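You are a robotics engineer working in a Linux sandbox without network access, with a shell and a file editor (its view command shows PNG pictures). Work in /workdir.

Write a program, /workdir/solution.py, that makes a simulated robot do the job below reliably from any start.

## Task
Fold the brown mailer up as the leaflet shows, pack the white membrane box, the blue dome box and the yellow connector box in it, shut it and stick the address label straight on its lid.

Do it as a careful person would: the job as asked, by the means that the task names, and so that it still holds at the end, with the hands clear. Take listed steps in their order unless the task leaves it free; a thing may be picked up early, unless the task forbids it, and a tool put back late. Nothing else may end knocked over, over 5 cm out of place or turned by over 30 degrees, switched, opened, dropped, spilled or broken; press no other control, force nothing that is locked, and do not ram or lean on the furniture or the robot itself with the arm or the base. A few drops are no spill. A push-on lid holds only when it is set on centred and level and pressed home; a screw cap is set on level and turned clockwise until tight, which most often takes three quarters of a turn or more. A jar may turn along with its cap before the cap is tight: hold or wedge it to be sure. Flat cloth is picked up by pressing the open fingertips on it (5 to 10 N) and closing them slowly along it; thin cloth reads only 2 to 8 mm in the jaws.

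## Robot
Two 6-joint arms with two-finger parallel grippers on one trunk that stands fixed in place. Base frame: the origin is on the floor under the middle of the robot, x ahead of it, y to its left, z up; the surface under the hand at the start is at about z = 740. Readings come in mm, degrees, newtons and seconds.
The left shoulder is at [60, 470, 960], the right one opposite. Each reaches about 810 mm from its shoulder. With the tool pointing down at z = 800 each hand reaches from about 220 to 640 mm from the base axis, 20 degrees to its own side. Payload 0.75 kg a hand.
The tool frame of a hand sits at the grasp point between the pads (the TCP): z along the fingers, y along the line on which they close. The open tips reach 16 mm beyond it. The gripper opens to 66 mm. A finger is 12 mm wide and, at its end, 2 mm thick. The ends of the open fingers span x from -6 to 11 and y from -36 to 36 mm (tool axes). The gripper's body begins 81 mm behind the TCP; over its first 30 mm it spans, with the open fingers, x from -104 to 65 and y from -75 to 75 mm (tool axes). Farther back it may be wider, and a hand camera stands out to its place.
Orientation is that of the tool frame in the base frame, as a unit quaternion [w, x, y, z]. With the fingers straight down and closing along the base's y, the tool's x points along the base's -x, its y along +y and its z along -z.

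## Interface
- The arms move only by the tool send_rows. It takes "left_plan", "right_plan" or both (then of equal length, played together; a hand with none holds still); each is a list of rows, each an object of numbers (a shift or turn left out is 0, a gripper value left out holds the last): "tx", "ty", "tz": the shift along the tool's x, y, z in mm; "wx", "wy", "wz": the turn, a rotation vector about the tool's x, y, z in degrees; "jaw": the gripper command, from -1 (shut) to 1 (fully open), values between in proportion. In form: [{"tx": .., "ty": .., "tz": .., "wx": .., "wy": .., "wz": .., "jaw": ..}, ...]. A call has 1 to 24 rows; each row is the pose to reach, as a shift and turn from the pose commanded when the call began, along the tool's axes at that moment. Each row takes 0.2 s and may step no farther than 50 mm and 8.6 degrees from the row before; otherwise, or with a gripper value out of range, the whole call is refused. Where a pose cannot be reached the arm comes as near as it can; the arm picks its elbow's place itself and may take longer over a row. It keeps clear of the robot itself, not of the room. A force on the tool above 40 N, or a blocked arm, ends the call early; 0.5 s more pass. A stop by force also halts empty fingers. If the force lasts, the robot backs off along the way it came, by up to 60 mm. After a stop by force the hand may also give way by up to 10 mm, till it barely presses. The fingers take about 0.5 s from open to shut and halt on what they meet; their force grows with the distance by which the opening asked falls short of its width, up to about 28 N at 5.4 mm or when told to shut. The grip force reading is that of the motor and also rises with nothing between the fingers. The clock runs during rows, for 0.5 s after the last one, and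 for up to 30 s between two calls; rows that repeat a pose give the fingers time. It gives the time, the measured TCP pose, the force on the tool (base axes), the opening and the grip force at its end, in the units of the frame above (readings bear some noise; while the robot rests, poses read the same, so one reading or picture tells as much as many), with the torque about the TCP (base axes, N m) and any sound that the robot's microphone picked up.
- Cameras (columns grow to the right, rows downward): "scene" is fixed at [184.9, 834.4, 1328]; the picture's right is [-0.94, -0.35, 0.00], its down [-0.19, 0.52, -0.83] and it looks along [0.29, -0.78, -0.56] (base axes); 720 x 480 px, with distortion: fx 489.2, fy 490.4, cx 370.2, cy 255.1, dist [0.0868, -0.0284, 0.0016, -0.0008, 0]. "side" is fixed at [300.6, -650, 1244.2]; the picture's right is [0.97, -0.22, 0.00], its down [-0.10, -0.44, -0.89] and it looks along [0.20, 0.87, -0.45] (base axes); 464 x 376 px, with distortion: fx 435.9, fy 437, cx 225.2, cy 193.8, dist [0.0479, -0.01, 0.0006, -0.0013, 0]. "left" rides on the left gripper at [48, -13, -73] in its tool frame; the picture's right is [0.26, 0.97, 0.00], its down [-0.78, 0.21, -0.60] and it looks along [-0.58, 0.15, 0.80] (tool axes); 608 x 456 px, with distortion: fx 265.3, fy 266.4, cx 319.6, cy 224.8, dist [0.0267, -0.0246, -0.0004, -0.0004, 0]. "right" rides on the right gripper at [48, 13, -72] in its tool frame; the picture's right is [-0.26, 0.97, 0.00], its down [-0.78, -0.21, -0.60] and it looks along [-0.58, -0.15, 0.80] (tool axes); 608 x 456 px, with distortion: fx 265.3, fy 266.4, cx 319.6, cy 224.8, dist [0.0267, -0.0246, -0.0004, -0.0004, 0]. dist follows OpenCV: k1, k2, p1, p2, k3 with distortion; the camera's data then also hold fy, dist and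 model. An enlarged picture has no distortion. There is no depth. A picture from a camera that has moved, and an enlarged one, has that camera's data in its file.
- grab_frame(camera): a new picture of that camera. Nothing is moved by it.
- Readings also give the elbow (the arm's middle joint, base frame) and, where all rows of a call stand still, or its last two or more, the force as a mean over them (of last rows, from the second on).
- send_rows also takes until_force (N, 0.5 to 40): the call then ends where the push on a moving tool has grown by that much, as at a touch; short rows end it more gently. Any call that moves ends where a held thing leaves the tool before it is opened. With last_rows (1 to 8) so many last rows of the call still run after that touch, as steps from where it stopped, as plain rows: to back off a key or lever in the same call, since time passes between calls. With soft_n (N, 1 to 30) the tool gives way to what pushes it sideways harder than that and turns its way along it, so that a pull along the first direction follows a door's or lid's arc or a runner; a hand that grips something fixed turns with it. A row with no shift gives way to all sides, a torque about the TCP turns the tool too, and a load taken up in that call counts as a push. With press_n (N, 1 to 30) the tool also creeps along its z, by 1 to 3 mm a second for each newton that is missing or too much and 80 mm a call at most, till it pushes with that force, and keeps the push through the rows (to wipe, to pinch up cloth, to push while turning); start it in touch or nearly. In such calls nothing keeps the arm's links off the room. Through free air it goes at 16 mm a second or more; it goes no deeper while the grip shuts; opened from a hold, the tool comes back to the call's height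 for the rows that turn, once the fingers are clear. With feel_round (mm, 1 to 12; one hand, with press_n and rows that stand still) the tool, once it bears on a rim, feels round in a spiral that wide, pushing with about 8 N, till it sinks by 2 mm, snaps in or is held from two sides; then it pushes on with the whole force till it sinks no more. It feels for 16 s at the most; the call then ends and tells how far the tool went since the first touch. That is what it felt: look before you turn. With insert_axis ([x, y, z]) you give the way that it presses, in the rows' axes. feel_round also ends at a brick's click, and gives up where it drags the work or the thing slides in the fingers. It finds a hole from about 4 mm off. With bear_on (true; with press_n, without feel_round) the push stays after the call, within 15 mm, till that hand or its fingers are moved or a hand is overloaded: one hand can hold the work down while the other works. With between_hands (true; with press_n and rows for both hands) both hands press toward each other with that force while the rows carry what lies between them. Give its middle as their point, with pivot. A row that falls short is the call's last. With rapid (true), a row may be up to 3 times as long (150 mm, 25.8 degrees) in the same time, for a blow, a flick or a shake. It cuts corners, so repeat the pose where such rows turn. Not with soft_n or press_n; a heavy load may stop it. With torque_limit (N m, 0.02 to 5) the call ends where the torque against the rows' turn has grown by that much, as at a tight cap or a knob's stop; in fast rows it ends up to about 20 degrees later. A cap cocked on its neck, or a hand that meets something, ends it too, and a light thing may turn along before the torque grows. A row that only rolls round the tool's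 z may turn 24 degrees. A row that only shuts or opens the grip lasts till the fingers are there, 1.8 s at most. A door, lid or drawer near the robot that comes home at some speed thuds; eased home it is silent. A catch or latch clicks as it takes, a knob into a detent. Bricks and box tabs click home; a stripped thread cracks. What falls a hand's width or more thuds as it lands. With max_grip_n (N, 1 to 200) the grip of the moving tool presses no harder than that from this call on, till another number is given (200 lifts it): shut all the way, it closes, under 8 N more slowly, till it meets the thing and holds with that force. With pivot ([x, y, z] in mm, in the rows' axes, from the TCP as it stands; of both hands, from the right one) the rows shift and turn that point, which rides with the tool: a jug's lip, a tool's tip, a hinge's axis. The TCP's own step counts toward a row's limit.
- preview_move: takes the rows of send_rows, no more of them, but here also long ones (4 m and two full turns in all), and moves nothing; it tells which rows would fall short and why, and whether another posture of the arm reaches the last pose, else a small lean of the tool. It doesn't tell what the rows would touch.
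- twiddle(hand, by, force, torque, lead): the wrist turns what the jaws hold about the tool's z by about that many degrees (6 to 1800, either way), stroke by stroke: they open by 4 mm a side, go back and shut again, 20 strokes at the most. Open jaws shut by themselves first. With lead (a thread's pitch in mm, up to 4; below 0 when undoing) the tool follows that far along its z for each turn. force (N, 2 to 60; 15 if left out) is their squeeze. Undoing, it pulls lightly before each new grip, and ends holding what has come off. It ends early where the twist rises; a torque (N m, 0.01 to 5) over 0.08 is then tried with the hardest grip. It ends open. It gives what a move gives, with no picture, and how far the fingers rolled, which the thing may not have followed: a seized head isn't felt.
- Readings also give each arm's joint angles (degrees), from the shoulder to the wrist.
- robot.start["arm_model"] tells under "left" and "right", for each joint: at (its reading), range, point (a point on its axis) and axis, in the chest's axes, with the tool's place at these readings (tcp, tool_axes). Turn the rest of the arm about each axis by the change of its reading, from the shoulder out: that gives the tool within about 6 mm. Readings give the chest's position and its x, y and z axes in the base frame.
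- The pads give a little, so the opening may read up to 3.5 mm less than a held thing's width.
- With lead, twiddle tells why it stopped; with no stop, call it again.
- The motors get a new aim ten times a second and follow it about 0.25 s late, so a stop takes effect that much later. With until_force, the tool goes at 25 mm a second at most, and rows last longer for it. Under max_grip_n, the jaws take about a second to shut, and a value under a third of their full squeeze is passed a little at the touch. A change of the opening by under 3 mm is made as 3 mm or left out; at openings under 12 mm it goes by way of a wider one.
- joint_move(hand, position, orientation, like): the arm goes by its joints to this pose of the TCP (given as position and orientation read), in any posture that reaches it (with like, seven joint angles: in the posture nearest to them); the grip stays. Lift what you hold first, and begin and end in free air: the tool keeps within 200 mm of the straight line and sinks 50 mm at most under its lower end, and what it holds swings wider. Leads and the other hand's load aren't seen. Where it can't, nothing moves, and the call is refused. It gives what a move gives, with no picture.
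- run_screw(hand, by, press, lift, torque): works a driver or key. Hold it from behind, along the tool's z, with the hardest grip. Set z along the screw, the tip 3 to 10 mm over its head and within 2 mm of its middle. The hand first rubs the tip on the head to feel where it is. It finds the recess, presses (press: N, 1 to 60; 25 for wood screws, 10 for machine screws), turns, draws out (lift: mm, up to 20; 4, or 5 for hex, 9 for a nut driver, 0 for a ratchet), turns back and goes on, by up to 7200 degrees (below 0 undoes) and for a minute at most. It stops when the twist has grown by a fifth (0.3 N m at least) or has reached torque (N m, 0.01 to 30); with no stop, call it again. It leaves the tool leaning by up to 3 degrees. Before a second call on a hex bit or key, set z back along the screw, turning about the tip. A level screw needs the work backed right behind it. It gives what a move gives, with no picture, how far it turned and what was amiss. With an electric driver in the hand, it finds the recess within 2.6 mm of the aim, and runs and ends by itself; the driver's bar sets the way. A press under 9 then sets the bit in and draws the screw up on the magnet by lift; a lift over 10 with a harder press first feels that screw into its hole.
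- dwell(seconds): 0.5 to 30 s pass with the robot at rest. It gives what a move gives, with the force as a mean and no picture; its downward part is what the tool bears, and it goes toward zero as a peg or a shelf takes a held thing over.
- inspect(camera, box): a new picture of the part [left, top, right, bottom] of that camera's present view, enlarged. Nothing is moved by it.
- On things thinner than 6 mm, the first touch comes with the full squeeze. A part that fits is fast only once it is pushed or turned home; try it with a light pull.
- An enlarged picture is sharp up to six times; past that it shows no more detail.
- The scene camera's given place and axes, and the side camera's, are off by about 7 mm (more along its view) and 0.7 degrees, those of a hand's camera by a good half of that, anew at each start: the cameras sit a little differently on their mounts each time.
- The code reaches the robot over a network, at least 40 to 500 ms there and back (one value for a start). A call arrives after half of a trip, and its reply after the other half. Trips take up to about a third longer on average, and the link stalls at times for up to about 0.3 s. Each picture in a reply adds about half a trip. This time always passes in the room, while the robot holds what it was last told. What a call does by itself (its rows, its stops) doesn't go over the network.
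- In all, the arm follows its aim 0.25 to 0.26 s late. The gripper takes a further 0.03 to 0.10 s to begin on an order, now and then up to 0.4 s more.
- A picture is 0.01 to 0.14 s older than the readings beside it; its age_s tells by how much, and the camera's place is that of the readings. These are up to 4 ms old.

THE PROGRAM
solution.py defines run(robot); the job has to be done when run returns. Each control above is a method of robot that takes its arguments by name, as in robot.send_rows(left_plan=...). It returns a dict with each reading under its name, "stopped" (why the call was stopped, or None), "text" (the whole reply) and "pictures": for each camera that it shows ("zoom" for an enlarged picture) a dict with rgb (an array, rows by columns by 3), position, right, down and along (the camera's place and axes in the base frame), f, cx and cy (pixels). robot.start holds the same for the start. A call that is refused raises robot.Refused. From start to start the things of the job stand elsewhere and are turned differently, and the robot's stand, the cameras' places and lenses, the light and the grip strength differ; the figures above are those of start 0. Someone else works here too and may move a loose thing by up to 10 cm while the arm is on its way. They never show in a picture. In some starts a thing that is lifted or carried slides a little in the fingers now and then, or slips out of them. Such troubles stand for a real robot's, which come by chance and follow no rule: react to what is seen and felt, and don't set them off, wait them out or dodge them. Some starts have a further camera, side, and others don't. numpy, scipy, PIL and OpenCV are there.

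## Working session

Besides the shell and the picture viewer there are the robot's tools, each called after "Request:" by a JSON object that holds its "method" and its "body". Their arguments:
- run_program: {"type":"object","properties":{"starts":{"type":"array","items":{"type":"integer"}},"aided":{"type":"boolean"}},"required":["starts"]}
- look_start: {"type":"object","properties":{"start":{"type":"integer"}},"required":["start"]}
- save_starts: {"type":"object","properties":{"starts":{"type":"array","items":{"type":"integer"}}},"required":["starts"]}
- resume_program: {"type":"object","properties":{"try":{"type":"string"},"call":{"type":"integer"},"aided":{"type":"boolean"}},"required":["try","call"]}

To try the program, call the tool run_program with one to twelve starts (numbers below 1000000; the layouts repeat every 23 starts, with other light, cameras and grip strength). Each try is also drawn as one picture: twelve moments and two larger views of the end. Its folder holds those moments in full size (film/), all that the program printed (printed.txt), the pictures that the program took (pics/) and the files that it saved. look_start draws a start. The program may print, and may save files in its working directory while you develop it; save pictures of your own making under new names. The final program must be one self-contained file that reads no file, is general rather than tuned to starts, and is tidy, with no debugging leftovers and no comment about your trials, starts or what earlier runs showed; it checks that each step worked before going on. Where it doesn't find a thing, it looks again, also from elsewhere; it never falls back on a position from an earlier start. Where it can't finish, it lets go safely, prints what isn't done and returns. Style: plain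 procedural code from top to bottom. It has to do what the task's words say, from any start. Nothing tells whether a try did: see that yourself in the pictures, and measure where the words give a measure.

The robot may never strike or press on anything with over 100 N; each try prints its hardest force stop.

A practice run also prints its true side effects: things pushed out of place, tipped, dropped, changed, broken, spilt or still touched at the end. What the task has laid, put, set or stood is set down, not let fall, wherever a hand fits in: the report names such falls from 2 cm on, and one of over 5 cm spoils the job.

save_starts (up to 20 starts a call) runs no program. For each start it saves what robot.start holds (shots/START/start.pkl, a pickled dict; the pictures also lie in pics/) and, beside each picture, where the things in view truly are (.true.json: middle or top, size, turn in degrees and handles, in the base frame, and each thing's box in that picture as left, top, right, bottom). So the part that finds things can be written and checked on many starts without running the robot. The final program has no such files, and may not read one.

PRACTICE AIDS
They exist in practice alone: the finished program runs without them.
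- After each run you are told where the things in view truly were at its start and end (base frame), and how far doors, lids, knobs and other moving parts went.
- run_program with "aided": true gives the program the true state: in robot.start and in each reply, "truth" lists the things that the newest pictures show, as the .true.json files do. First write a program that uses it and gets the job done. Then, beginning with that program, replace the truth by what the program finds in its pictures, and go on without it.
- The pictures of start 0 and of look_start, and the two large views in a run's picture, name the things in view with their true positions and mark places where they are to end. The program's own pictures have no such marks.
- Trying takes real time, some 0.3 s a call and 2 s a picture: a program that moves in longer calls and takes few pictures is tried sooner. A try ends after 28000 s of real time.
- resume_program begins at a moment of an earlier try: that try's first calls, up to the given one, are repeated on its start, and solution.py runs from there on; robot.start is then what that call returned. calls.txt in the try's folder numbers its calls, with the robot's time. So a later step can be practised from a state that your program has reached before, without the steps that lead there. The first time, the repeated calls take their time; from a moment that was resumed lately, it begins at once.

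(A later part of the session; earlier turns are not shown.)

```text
truly, at the end (base frame, mm): brown mailer middle [376.0, 105.0, 741.0], turned -79.0 degrees; white membrane box middle [371.0, 128.0, 751.0], turned -79.0 degrees; brown mailer inside top [380.0, 106.0, 743.0], turned -79.0 degrees; blue dome box middle [385.0, 102.0, 767.0], turned 10.0 degrees; yellow connector box middle [373.0, 150.0, 767.0], turned -169.0 degrees; address label middle [380.0, 83.0, 790.0], turned -78.0 degrees; brown mailer left wall top middle [359.0, 194.0, 791.0], turned to 89.1 degrees (shut 90.0, open 0.0); label feeder middle [449.0, -352.0, 777.0], turned -106.0 degrees; brown mailer left outer wall middle [358.0, 197.0, 766.0], turned to 89.4 degrees (shut 90.0, open 0.0); brown mailer left lid wing middle [361.0, 185.0, 771.0], turned to 91.7 degrees (shut 90.0, open 0.0); brown mailer left inner wall middle [360.0, 190.0, 767.0], turned to 90.0 degrees (shut 90.0, open 0.0); brown mailer left back ear middle [386.0, 199.0, 764.0], turned to 89.4 degrees (shut 90.0, open 0.0); brown mailer left front ear middle [331.0, 188.0, 765.0], turned to 89.4 degrees (shut 90.0, open 0.0); brown mailer lid middle [377.0, 105.0, 788.0], turned to 91.5 degrees (shut 90.0, open 0.0); brown mailer back wall middle [423.0, 114.0, 766.0], turned to 91.3 degrees (shut 90.0, open 0.0); brown mailer front wall middle [328.0, 96.0, 766.0], turned to 89.2 degrees (shut 90.0, open 0.0)
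truly, parts that move: brown mailer right outer wall turns from 90 (shut) to 0 (open) degrees: -0 at the start, -6.1 to 91.3 on the way, 89.4 at the end; brown mailer right front ear turns from 90 (shut) to 0 (open) degrees: -0 at the start, -0 to 151.1 on the way, 89.4 at the end; brown mailer right wall top turns from 90 (shut) to 0 (open) degrees: 0 at the start, -5 to 97.5 on the way, 92.4 at the end; brown mailer front wall turns from 90 (shut) to 0 (open) degrees: 0 at the start, 0 to 99.3 on the way, 89.2 at the end; brown mailer right back ear turns from 90 (shut) to 0 (open) degrees: 0 at the start, -69.7 to 167.7 on the way, 89.4 at the end; brown mailer right inner wall turns from 90 (shut) to 0 (open) degrees: 0 at the start, -46 to 110 on the way, 86.8 at the end; brown mailer back wall turns from 90 (shut) to 0 (open) degrees: -0 at the start, -0.2 to 159.9 on the way, 91.3 at the end; brown mailer left inner wall turns from 90 (shut) to 0 (open) degrees: 0 at the start, 0 to 109.8 on the way, 90 at the end

start 62: the program ran to its end; ended at 935 s after 659 calls; force stops 0; side effects: none; picture: runs/112_start62/film.png
truly, at the start (base frame, mm): brown mailer middle [459.0, 50.0, 741.0], turned 101.0 degrees; white membrane box middle [535.0, 269.0, 748.0], turned 148.0 degrees; brown mailer inside top [455.0, 49.0, 743.0], turned 101.0 degrees; blue dome box middle [443.0, 331.0, 748.0], turned 90.0 degrees; yellow connector box middle [342.0, 227.0, 748.0], turned -81.0 degrees; address label middle [404.0, -292.0, 815.0], turned -110.0 degrees; brown mailer left lid wing middle [335.0, -76.0, 741.0], turned to 0.0 degrees (shut 90.0, open 0.0); brown mailer left back ear middle [410.0, -73.0, 741.0], turned to 0.0 degrees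 (shut 90.0, open 0.0); brown mailer lid middle [317.0, 22.0, 741.0], turned to -0.0 degrees (shut 90.0, open 0.0); brown mailer back wall middle [387.0, 36.0, 741.0], turned to -0.0 degrees (shut 90.0, open 0.0); brown mailer tuck flap middle [250.0, 9.0, 741.0], turned to -0.0 degrees (shut 90.0, open 0.0); brown mailer left outer wall middle [481.0, -66.0, 741.0], turned to -0.0 degrees (shut 90.0, open 0.0); brown mailer left wall top middle [487.0, -93.0, 741.0], turned to -0.0 degrees (shut 90.0, open 0.0); brown mailer left inner wall middle [492.0, -120.0, 741.0], turned to 0.0 degrees (shut 90.0, open 0.0); brown mailer right lid wing middle [297.0, 119.0, 741.0], turned to 0.0 degrees (shut 90.0, open 0.0); brown mailer left front ear middle [550.0, -45.0, 741.0], turned to -0.0 degrees (shut 90.0, open 0.0)
truly, at the end (base frame, mm): brown mailer middle [365.0, 103.0, 741.0], turned -80.0 degrees; white membrane box middle [361.0, 121.0, 751.0], turned 99.0 degrees; brown mailer inside top [369.0, 104.0, 743.0], turned -80.0 degrees; blue dome box middle [373.0, 96.0, 767.0], turned 10.0 degrees; yellow connector box middle [361.0, 145.0, 767.0], turned -170.0 degrees; address label middle [404.0, -292.0, 815.0], turned -110.0 degrees; brown mailer left lid wing middle [350.0, 183.0, 806.0], turned to 91.3 degrees (shut 90.0, open 0.0); brown mailer left wall top middle [350.0, 192.0, 791.0], turned to 90.4 degrees (shut 90.0, open 0.0); label feeder middle [461.0, -313.0, 777.0], turned -110.0 degrees; brown mailer tuck flap middle [318.0, 95.0, 843.0], turned to 50.8 degrees (shut 90.0, open 0.0); brown mailer left outer wall middle [349.0, 195.0, 766.0], turned to 89.4 degrees (shut 90.0, open 0.0); brown mailer left inner wall middle [350.0, 188.0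, 767.0], turned to 88.7 degrees (shut 90.0, open 0.0); brown mailer left back ear middle [377.0, 196.0, 764.0], turned to 89.4 degrees (shut 90.0, open 0.0); brown mailer left front ear middle [323.0, 187.0, 764.0], turned to 89.4 degrees (shut 90.0, open 0.0); brown mailer lid middle [375.0, 105.0, 819.0], turned to 51.2 degrees (shut 90.0, open 0.0); brown mailer back wall middle [412.0, 111.0, 766.0], turned to 91.2 degrees (shut 90.0, open 0.0)
truly, parts that move: brown mailer left lid wing turns from 90 (shut) to 0 (open) degrees: 0 at the start, 0 to 172 on the way, 91.3 at the end; brown mailer left back ear turns from 90 (shut) to 0 (open) degrees: 0 at the start, -35.6 to 162.5 on the way, 89.4 at the end; brown mailer lid turns from 90 (shut) to 0 (open) degrees: -0 at the start, -59 to 86.3 on the way, 51.2 at the end; brown mailer back wall turns from 90 (shut) to 0 (open) degrees: -0 at the start, -0.9 to 159.9 on the way, 91.2 at the end; brown mailer tuck flap turns from 90 (shut) to 0 (open) degrees: -0 at the start, -18.2 to 111.1 on the way, 50.8 at the end; brown mailer left outer wall turns from 90 (shut) to 0 (open) degrees: -0 at the start, -0.2 to 90.5 on the way, 89.4 at the end; brown mailer left wall top turns from 90 (shut) to 0 (open) degrees: -0 at the start, -2.3 to 98.2 on the way, 90.4 at the end; brown mailer left inner wall turns from 90 (shut) to 0 (open) degrees: 0 at the start, 0 to 109.4 on the way, 88.7 at the end

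start 64: the program ran to its end; ended at 945 s after 684 calls; force stops 2, the hardest at 40 N; side effects: none; picture: runs/112_start64/film.png
truly, at the start (base frame, mm): brown mailer middle [399.0, -23.0, 741.0], turned -111.0 degrees; white membrane box middle [474.0, 304.0, 748.0], turned 34.0 degrees; brown mailer inside top [402.0, -24.0, 743.0], turned -111.0 degrees; blue dome box middle [606.0, 303.0, 748.0], turned -61.0 degrees; yellow connector box middle [591.0, 102.0, 748.0], turned -124.0 degrees; address label middle [392.0, -356.0, 815.0], turned -75.0 degrees; brown mailer left front ear middle [371.0, 106.0, 741.0], turned to -0.0 degrees (shut 90.0, open 0.0); brown mailer left outer wall middle [441.0, 87.0, 741.0], turned to -0.0 degrees (shut 90.0, open 0.0); brown mailer left wall top middle [451.0, 113.0, 741.0], turned to 0.0 degrees (shut 90.0, open 0.0); brown mailer front wall middle [331.0, 3.0, 741.0], turned to 0.0 degrees (shut 90.0, open 0.0); brown mailer left inner wall middle [460.0, 138.0, 741.0], turned to 0.0 degrees (shut 90.0, open 0.0); brown mailer right front ear middle [292.0, -101.0, 741.0], turned to -0.0 degrees (shut 90.0, open 0.0); brown mailer right outer wall middle [356.0, -133.0, 741.0], turned to -0.0 degrees (shut 90.0, open 0.0); brown mailer right wall top middle [347.0, -159.0, 741.0], turned to 0.0 degrees (shut 90.0, open 0.0); brown mailer left back ear middle [505.0, 55.0, 741.0], turned to 0.0 degrees (shut 90.0, open 0.0); brown mailer right inner wall middle [337.0, -185.0, 741.0], turned to 0.0 degrees (shut 90.0, open 0.0)
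truly, at the end (base frame, mm): brown mailer middle [369.0, 108.0, 741.0], turned -77.0 degrees; white membrane box middle [365.0, 128.0, 751.0], turned -78.0 degrees; brown mailer inside top [373.0, 109.0, 743.0], turned -77.0 degrees; blue dome box middle [381.0, 102.0, 767.0], turned -168.0 degrees; yellow connector box middle [369.0, 151.0, 767.0], turned -168.0 degrees; address label middle [375.0, 87.0, 790.0], turned -76.0 degrees; brown mailer left wall top middle [349.0, 196.0, 791.0], turned to 85.1 degrees (shut 90.0, open 0.0); label feeder middle [451.0, -341.0, 777.0], turned -75.0 degrees; brown mailer left outer wall middle [349.0, 199.0, 766.0], turned to 89.4 degrees (shut 90.0, open 0.0); brown mailer left lid wing middle [352.0, 188.0, 771.0], turned to 89.9 degrees (shut 90.0, open 0.0); brown mailer left inner wall middle [350.0, 192.0, 767.0], turned to 94.0 degrees (shut 90.0, open 0.0); brown mailer left back ear middle [376.0, 202.0, 764.0], turned to 89.4 degrees (shut 90.0, open 0.0); brown mailer left front ear middle [322.0, 190.0, 765.0], turned to 89.4 degrees (shut 90.0, open 0.0); brown mailer lid middle [369.0, 108.0, 788.0], turned to 91.5 degrees (shut 90.0, open 0.0); brown mailer back wall middle [416.0, 119.0, 766.0], turned to 91.3 degrees (shut 90.0, open 0.0); brown mailer front wall middle [321.0, 97.0, 766.0], turned to 89.2 degrees (shut 90.0, open 0.0)
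truly, parts that move: brown mailer left front ear turns from 90 (shut) to 0 (open) degrees: -0 at the start, -0 to 157.1 on the way, 89.4 at the end; brown mailer left outer wall turns from 90 (shut) to 0 (open) degrees: -0 at the start, -0.3 to 90.6 on the way, 89.4 at the end; brown mailer left wall top turns from 90 (shut) to 0 (open) degrees: 0 at the start, -2.6 to 92.6 on the way, 85.1 at the end; brown mailer front wall turns from 90 (shut) to 0 (open) degrees: 0 at the start, 0 to 89.9 on the way, 89.2 at the end; brown mailer left inner wall turns from 90 (shut) to 0 (open) degrees: 0 at the start, -0.1 to 109.4 on the way, 94 at the end; brown mailer right front ear turns from 90 (shut) to 0 (open) degrees: -0 at the start, -0 to 160.7 on the way, 89.4 at the end; brown mailer right outer wall turns from 90 (shut) to 0 (open) degrees: -0 at the start, -0.2 to 90.5 on the way, 89.4 at the end; brown mailer right wall top turns from 90 (shut) to 0 (open) degrees: 0 at the start, -3 to 94.1 on the way, 85.5 at the end

start 65: the program ran to its end; ended at 942 s after 723 calls; force stops 3, the hardest at 40 N; side effects: none; picture: runs/112_start65/film.png
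truly, at the start (base frame, mm): brown mailer middle [349.0, -29.0, 741.0], turned -79.0 degrees; white membrane box middle [643.0, 263.0, 748.0], turned -21.0 degrees; brown mailer inside top [353.0, -28.0, 743.0], turned -79.0 degrees; blue dome box middle [531.0, 245.0, 748.0], turned -61.0 degrees; yellow connector box middle [395.0, 218.0, 748.0], turned 145.0 degrees; address label middle [434.0, -215.0, 815.0], turned -87.0 degrees; brown mailer left inner wall middle [316.0, 141.0, 741.0], turned to 0.0 degrees (shut 90.0, open 0.0); brown mailer left back ear middle [398.0, 93.0, 741.0], turned to 0.0 degrees (shut 90.0, open 0.0); brown mailer right front ear middle [300.0, -151.0, 741.0], turned to -0.0 degrees (shut 90.0, open 0.0); brown mailer right outer wall middle [372.0, -145.0, 741.0], turned to -0.0 degrees (shut 90.0, open 0.0); brown mailer left wall top middle [321.0, 114.0, 741.0], turned to 0.0 degrees (shut 90.0, open 0.0); brown mailer right wall top middle [377.0, -172.0, 741.0], turned to 0.0 degrees (shut 90.0, open 0.0); brown mailer left lid wing middle [472.0, 96.0, 741.0], turned to 0.0 degrees (shut 90.0, open 0.0); brown mailer front wall middle [278.0, -43.0, 741.0], turned to 0.0 degrees (shut 90.0, open 0.0); brown mailer left outer wall middle [326.0, 87.0, 741.0], turned to -0.0 degrees (shut 90.0, open 0.0); brown mailer right inner wall middle [383.0, -199.0, 741.0], turned to 0.0 degrees (shut 90.0, open 0.0)
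truly, at the end (base frame, mm): brown mailer middle [367.0, 94.0, 741.0], turned -79.0 degrees; white membrane box middle [354.0, 126.0, 751.0], turned -79.0 degrees; brown mailer inside top [371.0, 95.0, 743.0], turned -79.0 degrees; blue dome box middle [376.0, 85.0, 767.0], turned -169.0 degrees; yellow connector box middle [365.0, 136.0, 767.0], turned 11.0 degrees; address label middle [434.0, -215.0, 815.0], turned -87.0 degrees; brown mailer left wall top middle [350.0, 183.0, 791.0], turned to 83.0 degrees (shut 90.0, open 0.0); brown mailer left lid wing middle [350.0, 173.0, 782.0], turned to 93.9 degrees (shut 90.0, open 0.0); brown mailer left outer wall middle [349.0, 186.0, 766.0], turned to 89.4 degrees (shut 90.0, open 0.0); brown mailer left inner wall middle [351.0, 179.0, 768.0], turned to 96.1 degrees (shut 90.0, open 0.0); brown mailer left back ear middle [377.0, 188.0, 765.0], turned to 89.4 degrees (shut 90.0, open 0.0); brown mailer left front ear middle [322.0, 177.0, 765.0], turned to 89.4 degrees (shut 90.0, open 0.0); label feeder middle [495.0, -212.0, 777.0], turned -87.0 degrees; brown mailer lid middle [370.0, 95.0, 799.0], turned to 79.8 degrees (shut 90.0, open 0.0); brown mailer tuck flap middle [324.0, 85.0, 786.0], turned to 97.2 degrees (shut 90.0, open 0.0); brown mailer back wall middle [415.0, 104.0, 766.0], turned to 89.8 degrees (shut 90.0, open 0.0)
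truly, parts that move: brown mailer left inner wall turns from 90 (shut) to 0 (open) degrees: 0 at the start, -0.1 to 109.6 on the way, 96.1 at the end; brown mailer left back ear turns from 90 (shut) to 0 (open) degrees: 0 at the start, -33.9 to 164 on the way, 89.4 at the end; brown mailer right front ear turns from 90 (shut) to 0 (open) degrees: -0 at the start, -0 to 156 on the way, 89.4 at the end; brown mailer right outer wall turns from 90 (shut) to 0 (open) degrees: -0 at the start, -0.3 to 90.5 on the way, 89.5 at the end; brown mailer left wall top turns from 90 (shut) to 0 (open) degrees: 0 at the start, -4.4 to 94.2 on the way, 83 at the end; brown mailer right wall top turns from 90 (shut) to 0 (open) degrees: 0 at the start, -2.3 to 91.5 on the way, 79.7 at the end; brown mailer left lid wing turns from 90 (shut) to 0 (open) degrees: 0 at the start, 0 to 172 on the way, 93.9 at the end; brown mailer front wall turns from 90 (shut) to 0 (open) degrees: 0 at the start, 0 to 89.9 on the way, 89.3 at the end

start 66: the program ran to its end; ended at 879 s after 702 calls; force stops 3, the hardest at 46 N; side effects: none; picture: runs/112_start66/film.png
truly, at the start (base frame, mm): brown mailer middle [457.0, 0.0, 741.0], turned 56.0 degrees; white membrane box middle [482.0, 308.0, 748.0], turned -120.0 degrees; brown mailer inside top [454.0, 2.0, 743.0], turned 56.0 degrees; blue dome box middle [343.0, 379.0, 748.0], turned -104.0 degrees; yellow connector box middle [640.0, 222.0, 748.0], turned -173.0 degrees; address label middle [359.0, -267.0, 815.0], turned -77.0 degrees; brown mailer left back ear middle [335.0, -51.0, 741.0], turned to 0.0 degrees (shut 90.0, open 0.0); brown mailer left outer wall middle [390.0, -98.0, 741.0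], turned to -0.0 degrees (shut 90.0, open 0.0); brown mailer left wall top middle [374.0, -121.0, 741.0], turned to 0.0 degrees (shut 90.0, open 0.0); brown mailer left lid wing middle [281.0, 0.0, 741.0], turned to 0.0 degrees (shut 90.0, open 0.0); brown mailer left inner wall middle [359.0, -143.0, 741.0], turned to 0.0 degrees (shut 90.0, open 0.0); brown mailer back wall middle [397.0, 41.0, 741.0], turned to -0.0 degrees (shut 90.0, open 0.0); brown mailer lid middle [338.0, 81.0, 741.0], turned to -0.0 degrees (shut 90.0, open 0.0); brown mailer left front ear middle [453.0, -132.0, 741.0], turned to -0.0 degrees (shut 90.0, open 0.0); brown mailer front wall middle [517.0, -41.0, 741.0], turned to 0.0 degrees (shut 90.0, open 0.0); label feeder middle [418.0, -254.0, 777.0], turned -77.0 degrees
truly, at the end (base frame, mm): brown mailer middle [369.0, 95.0, 741.0], turned -79.0 degrees; white membrane box middle [356.0, 126.0, 751.0], turned -79.0 degrees; brown mailer inside top [373.0, 96.0, 743.0], turned -79.0 degrees; blue dome box middle [367.0, 81.0, 767.0], turned -161.0 degrees; yellow connector box middle [352.0, 160.0, 767.0], turned 10.0 degrees; address label middle [359.0, -267.0, 815.0], turned -77.0 degrees; brown mailer left lid wing middle [359.0, 177.0, 819.0], turned to 90.2 degrees (shut 90.0, open 0.0); label feeder middle [418.0, -254.0, 777.0], turned -77.0 degrees; brown mailer left wall top middle [352.0, 184.0, 791.0], turned to 83.3 degrees (shut 90.0, open 0.0); brown mailer tuck flap middle [343.0, 90.0, 859.0], turned to 74.6 degrees (shut 90.0, open 0.0); brown mailer left outer wall middle [351.0, 187.0, 766.0], turned to 89.4 degrees (shut 90.0, open 0.0); brown mailer left inner wall middle [352.0, 180.0, 768.0], turned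 to 95.8 degrees (shut 90.0, open 0.0); brown mailer lid middle [389.0, 99.0, 829.0], turned to 34.5 degrees (shut 90.0, open 0.0); brown mailer left back ear middle [378.0, 189.0, 764.0], turned to 89.4 degrees (shut 90.0, open 0.0); brown mailer left front ear middle [324.0, 178.0, 765.0], turned to 89.4 degrees (shut 90.0, open 0.0); brown mailer back wall middle [416.0, 104.0, 766.0], turned to 91.0 degrees (shut 90.0, open 0.0)
truly, parts that move: brown mailer left back ear turns from 90 (shut) to 0 (open) degrees: 0 at the start, -33.5 to 165.2 on the way, 89.4 at the end; brown mailer left outer wall turns from 90 (shut) to 0 (open) degrees: -0 at the start, -0.4 to 90.6 on the way, 89.4 at the end; brown mailer left wall top turns from 90 (shut) to 0 (open) degrees: 0 at the start, -2.9 to 94.7 on the way, 83.3 at the end; brown mailer left lid wing turns from 90 (shut) to 0 (open) degrees: 0 at the start, -0.4 to 172 on the way, 90.2 at the end; brown mailer left inner wall turns from 90 (shut) to 0 (open) degrees: 0 at the start, -0.3 to 109.6 on the way, 95.8 at the end; brown mailer back wall turns from 90 (shut) to 0 (open) degrees: -0 at the start, -0.2 to 159.6 on the way, 91 at the end; brown mailer lid turns from 90 (shut) to 0 (open) degrees: -0 at the start, -62.7 to 62.3 on the way, 34.5 at the end; brown mailer left front ear turns from 90 (shut) to 0 (open) degrees: -0 at the start, -0 to 160.2 on the way, 89.4 at the end

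start 67: the program ran to its end; ended at 1207 s after 689 calls; force stops 3, the hardest at 40 N; side effects: none; picture: runs/112_start67/film.png
truly, at the start (base frame, mm): brown mailer middle [410.0, -32.0, 741.0], turned 33.0 degrees; white membrane box middle [438.0, 266.0, 748.0], turned 80.0 degrees; brown mailer inside top [408.0, -28.0, 743.0], turned 33.0 degrees; blue dome box middle [361.0, 385.0, 748.0], turned -18.0 degrees; yellow connector box middle [604.0, 255.0, 748.0], turned 142.0 degrees; address label middle [307.0, -271.0, 815.0], turned -107.0 degrees; brown mailer right lid wing middle [415.0, 144.0, 741.0], turned to 0.0 degrees (shut 90.0, open 0.0); brown mailer tuck flap middle [296.0, 147.0, 741.0], turned to -0.0 degrees (shut 90.0, open 0.0); brown mailer left back ear middle [279.0, -31.0, 741.0], turned to 0.0 degrees (shut 90.0, open 0.0); brown mailer left outer wall middle [311.0, -95.0, 741.0], turned to -0.0 degrees (shut 90.0, open 0.0); brown mailer left wall top middle [288.0, -110.0, 741.0], turned to -0.0 degrees (shut 90.0, open 0.0); brown mailer left inner wall middle [265.0, -125.0, 741.0], turned to 0.0 degrees (shut 90.0, open 0.0); brown mailer left lid wing middle [248.0, 37.0, 741.0], turned to 0.0 degrees (shut 90.0, open 0.0); brown mailer lid middle [332.0, 90.0, 741.0], turned to -0.0 degrees (shut 90.0, open 0.0); brown mailer left front ear middle [356.0, -152.0, 741.0], turned to -0.0 degrees (shut 90.0, open 0.0); brown mailer back wall middle [371.0, 30.0, 741.0], turned to -0.0 degrees (shut 90.0, open 0.0)
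truly, at the end (base frame, mm): brown mailer middle [368.0, 102.0, 741.0], turned -79.0 degrees; white membrane box middle [365.0, 121.0, 751.0], turned 101.0 degrees; brown mailer inside top [372.0, 102.0, 743.0], turned -79.0 degrees; blue dome box middle [380.0, 95.0, 767.0], turned -170.0 degrees; yellow connector box middle [367.0, 144.0, 767.0], turned -169.0 degrees; address label middle [372.0, 82.0, 790.0], turned -78.0 degrees; label feeder middle [365.0, -288.0, 777.0], turned -107.0 degrees; brown mailer left wall top middle [351.0, 190.0, 791.0], turned to 84.6 degrees (shut 90.0, open 0.0); brown mailer left outer wall middle [350.0, 193.0, 766.0], turned to 89.4 degrees (shut 90.0, open 0.0); brown mailer left lid wing middle [353.0, 181.0, 771.0], turned to 92.5 degrees (shut 90.0, open 0.0); brown mailer left inner wall middle [351.0, 186.0, 767.0], turned to 94.5 degrees (shut 90.0, open 0.0); brown mailer left back ear middle [377.0, 195.0, 764.0], turned to 89.4 degrees (shut 90.0, open 0.0); brown mailer left front ear middle [323.0, 185.0, 765.0], turned to 89.4 degrees (shut 90.0, open 0.0); brown mailer lid middle [368.0, 102.0, 788.0], turned to 91.5 degrees (shut 90.0, open 0.0); brown mailer back wall middle [415.0, 111.0, 766.0], turned to 91.3 degrees (shut 90.0, open 0.0); brown mailer front wall middle [320.0, 92.0, 766.0], turned to 89.2 degrees (shut 90.0, open 0.0)
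truly, parts that move: brown mailer right lid wing turns from 90 (shut) to 0 (open) degrees: 0 at the start, 0 to 172 on the way, 93.1 at the end; brown mailer tuck flap turns from 90 (shut) to 0 (open) degrees: -0 at the start, -21.3 to 125.7 on the way, 88 at the end; brown mailer left back ear turns from 90 (shut) to 0 (open) degrees: 0 at the start, -39.3 to 166.4 on the way, 89.4 at the end; brown mailer left outer wall turns from 90 (shut) to 0 (open) degrees: -0 at the start, -0.2 to 90.5 on the way, 89.4 at the end; brown mailer left wall top turns from 90 (shut) to 0 (open) degrees: -0 at the start, -2.7 to 98.1 on the way, 84.6 at the end; brown mailer left inner wall turns from 90 (shut) to 0 (open) degrees: 0 at the start, -0.2 to 108.1 on the way, 94.5 at the end; brown mailer left lid wing turns from 90 (shut) to 0 (open) degrees: 0 at the start, -0.3 to 172 on the way, 92.5 at the end; brown mailer lid turns from 90 (shut) to 0 (open) degrees: -0 at the start, -62.5 to 91.5 on the way, 91.5 at the end

start 68: the program ran to its end; ended at 1246 s after 787 calls; force stops 2, the hardest at 40 N; side effects: none; picture: runs/112_start68/film.png
truly, at the start (base frame, mm): brown mailer middle [410.0, 43.0, 741.0], turned -104.0 degrees; white membrane box middle [599.0, 172.0, 748.0], turned -39.0 degrees; brown mailer inside top [413.0, 43.0, 743.0], turned -104.0 degrees; blue dome box middle [551.0, 281.0, 748.0], turned 0.0 degrees; yellow connector box middle [419.0, 321.0, 748.0], turned -159.0 degrees; address label middle [585.0, -258.0, 815.0], turned -83.0 degrees; brown mailer right wall top middle [375.0, -98.0, 741.0], turned to 0.0 degrees (shut 90.0, open 0.0); brown mailer right inner wall middle [369.0, -125.0, 741.0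], turned to 0.0 degrees (shut 90.0, open 0.0); brown mailer right outer wall middle [382.0, -71.0, 741.0], turned to -0.0 degrees (shut 90.0, open 0.0); brown mailer right front ear middle [314.0, -47.0, 741.0], turned to -0.0 degrees (shut 90.0, open 0.0); brown mailer left front ear middle [366.0, 168.0, 741.0], turned to -0.0 degrees (shut 90.0, open 0.0); brown mailer left wall top middle [444.0, 185.0, 741.0], turned to 0.0 degrees (shut 90.0, open 0.0); brown mailer right back ear middle [453.0, -81.0, 741.0], turned to 0.0 degrees (shut 90.0, open 0.0); brown mailer left outer wall middle [437.0, 158.0, 741.0], turned to -0.0 degrees (shut 90.0, open 0.0); brown mailer left inner wall middle [450.0, 212.0, 741.0], turned to 0.0 degrees (shut 90.0, open 0.0); brown mailer front wall middle [339.0, 60.0, 741.0], turned to 0.0 degrees (shut 90.0, open 0.0)
truly, at the end (base frame, mm): brown mailer middle [380.0, 176.0, 741.0], turned -101.0 degrees; white membrane box middle [378.0, 196.0, 751.0], turned -100.0 degrees; brown mailer inside top [384.0, 175.0, 743.0], turned -101.0 degrees; blue dome box middle [385.0, 155.0, 767.0], turned 169.0 degrees; yellow connector box middle [379.0, 288.0, 748.0], turned -11.0 degrees; address label middle [585.0, -258.0, 815.0], turned -83.0 degrees; brown mailer left lid wing middle [453.0, 245.0, 840.0], turned to 91.7 degrees (shut 90.0, open 0.0); brown mailer tuck flap middle [465.0, 159.0, 889.0], turned to 61.0 degrees (shut 90.0, open 0.0); brown mailer left wall top middle [397.0, 264.0, 791.0], turned to 89.5 degrees (shut 90.0, open 0.0); brown mailer left front ear middle [370.0, 269.0, 765.0], turned to 89.4 degrees (shut 90.0, open 0.0); brown mailer lid middle [452.0, 162.0, 831.0], turned to -30.8 degrees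 (shut 90.0, open 0.0); brown mailer left outer wall middle [398.0, 268.0, 766.0], turned to 89.4 degrees (shut 90.0, open 0.0); brown mailer left inner wall middle [396.0, 261.0, 767.0], turned to 89.7 degrees (shut 90.0, open 0.0); brown mailer left back ear middle [424.0, 259.0, 765.0], turned to 89.4 degrees (shut 90.0, open 0.0); brown mailer front wall middle [333.0, 185.0, 766.0], turned to 89.8 degrees (shut 90.0, open 0.0); brown mailer right lid wing middle [422.0, 85.0, 840.0], turned to 91.2 degrees (shut 90.0, open 0.0)
truly, parts that move: brown mailer right wall top turns from 90 (shut) to 0 (open) degrees: 0 at the start, -4.5 to 92.2 on the way, 79.6 at the end; brown mailer right inner wall turns from 90 (shut) to 0 (open) degrees: 0 at the start, 0 to 110.8 on the way, 99.4 at the end; brown mailer right outer wall turns from 90 (shut) to 0 (open) degrees: -0 at the start, -0.2 to 90.3 on the way, 89.5 at the end; brown mailer right front ear turns from 90 (shut) to 0 (open) degrees: -0 at the start, -0 to 156 on the way, 89.4 at the end; brown mailer left front ear turns from 90 (shut) to 0 (open) degrees: -0 at the start, -0 to 154.8 on the way, 89.4 at the end; brown mailer left wall top turns from 90 (shut) to 0 (open) degrees: 0 at the start, -2.5 to 92.7 on the way, 89.5 at the end; brown mailer right back ear turns from 90 (shut) to 0 (open) degrees: 0 at the start, -64.7 to 159.9 on the way, 89.4 at the end; brown mailer left outer wall turns from 90 (shut) to 0 (open) degrees: -0 at the start, -0.2 to 90.5 on the way, 89.4 at the end
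```

```bash
cd /workdir; ls; ls runs | tail -15; cat dev/batch.py; cat dev/s.sh
```

```text
__pycache__
dev
main.py
pics
runs
shots
solution.py
src
start0
tmp
111_start40
111_start54
111_start61
112_start46
112_start51
112_start52
112_start53
112_start58
112_start60
112_start62
112_start64
112_start65
112_start66
112_start67
112_start68
import sys
sys.path.insert(0,'/workdir/dev')
from harness import *
def run(robot):
    H['limit']=1100
    go(robot)
# summary of the last (or given) run: troubles, lost looks, last step
cd /workdir; n=${1:-$(ls runs | tail -1 | cut -d_ -f1)}; for d in runs/${n}_*; do echo "## ${d#runs/} $(grep '^==' $d/out.txt | tail -1 | cut -c4-) / $(tail -1 $d/out.txt)"; grep -E "TROUBLE|LOST|FAIL|GAVE" $d/out.txt | cut -c1-150 | head -${2:-7}; done
```

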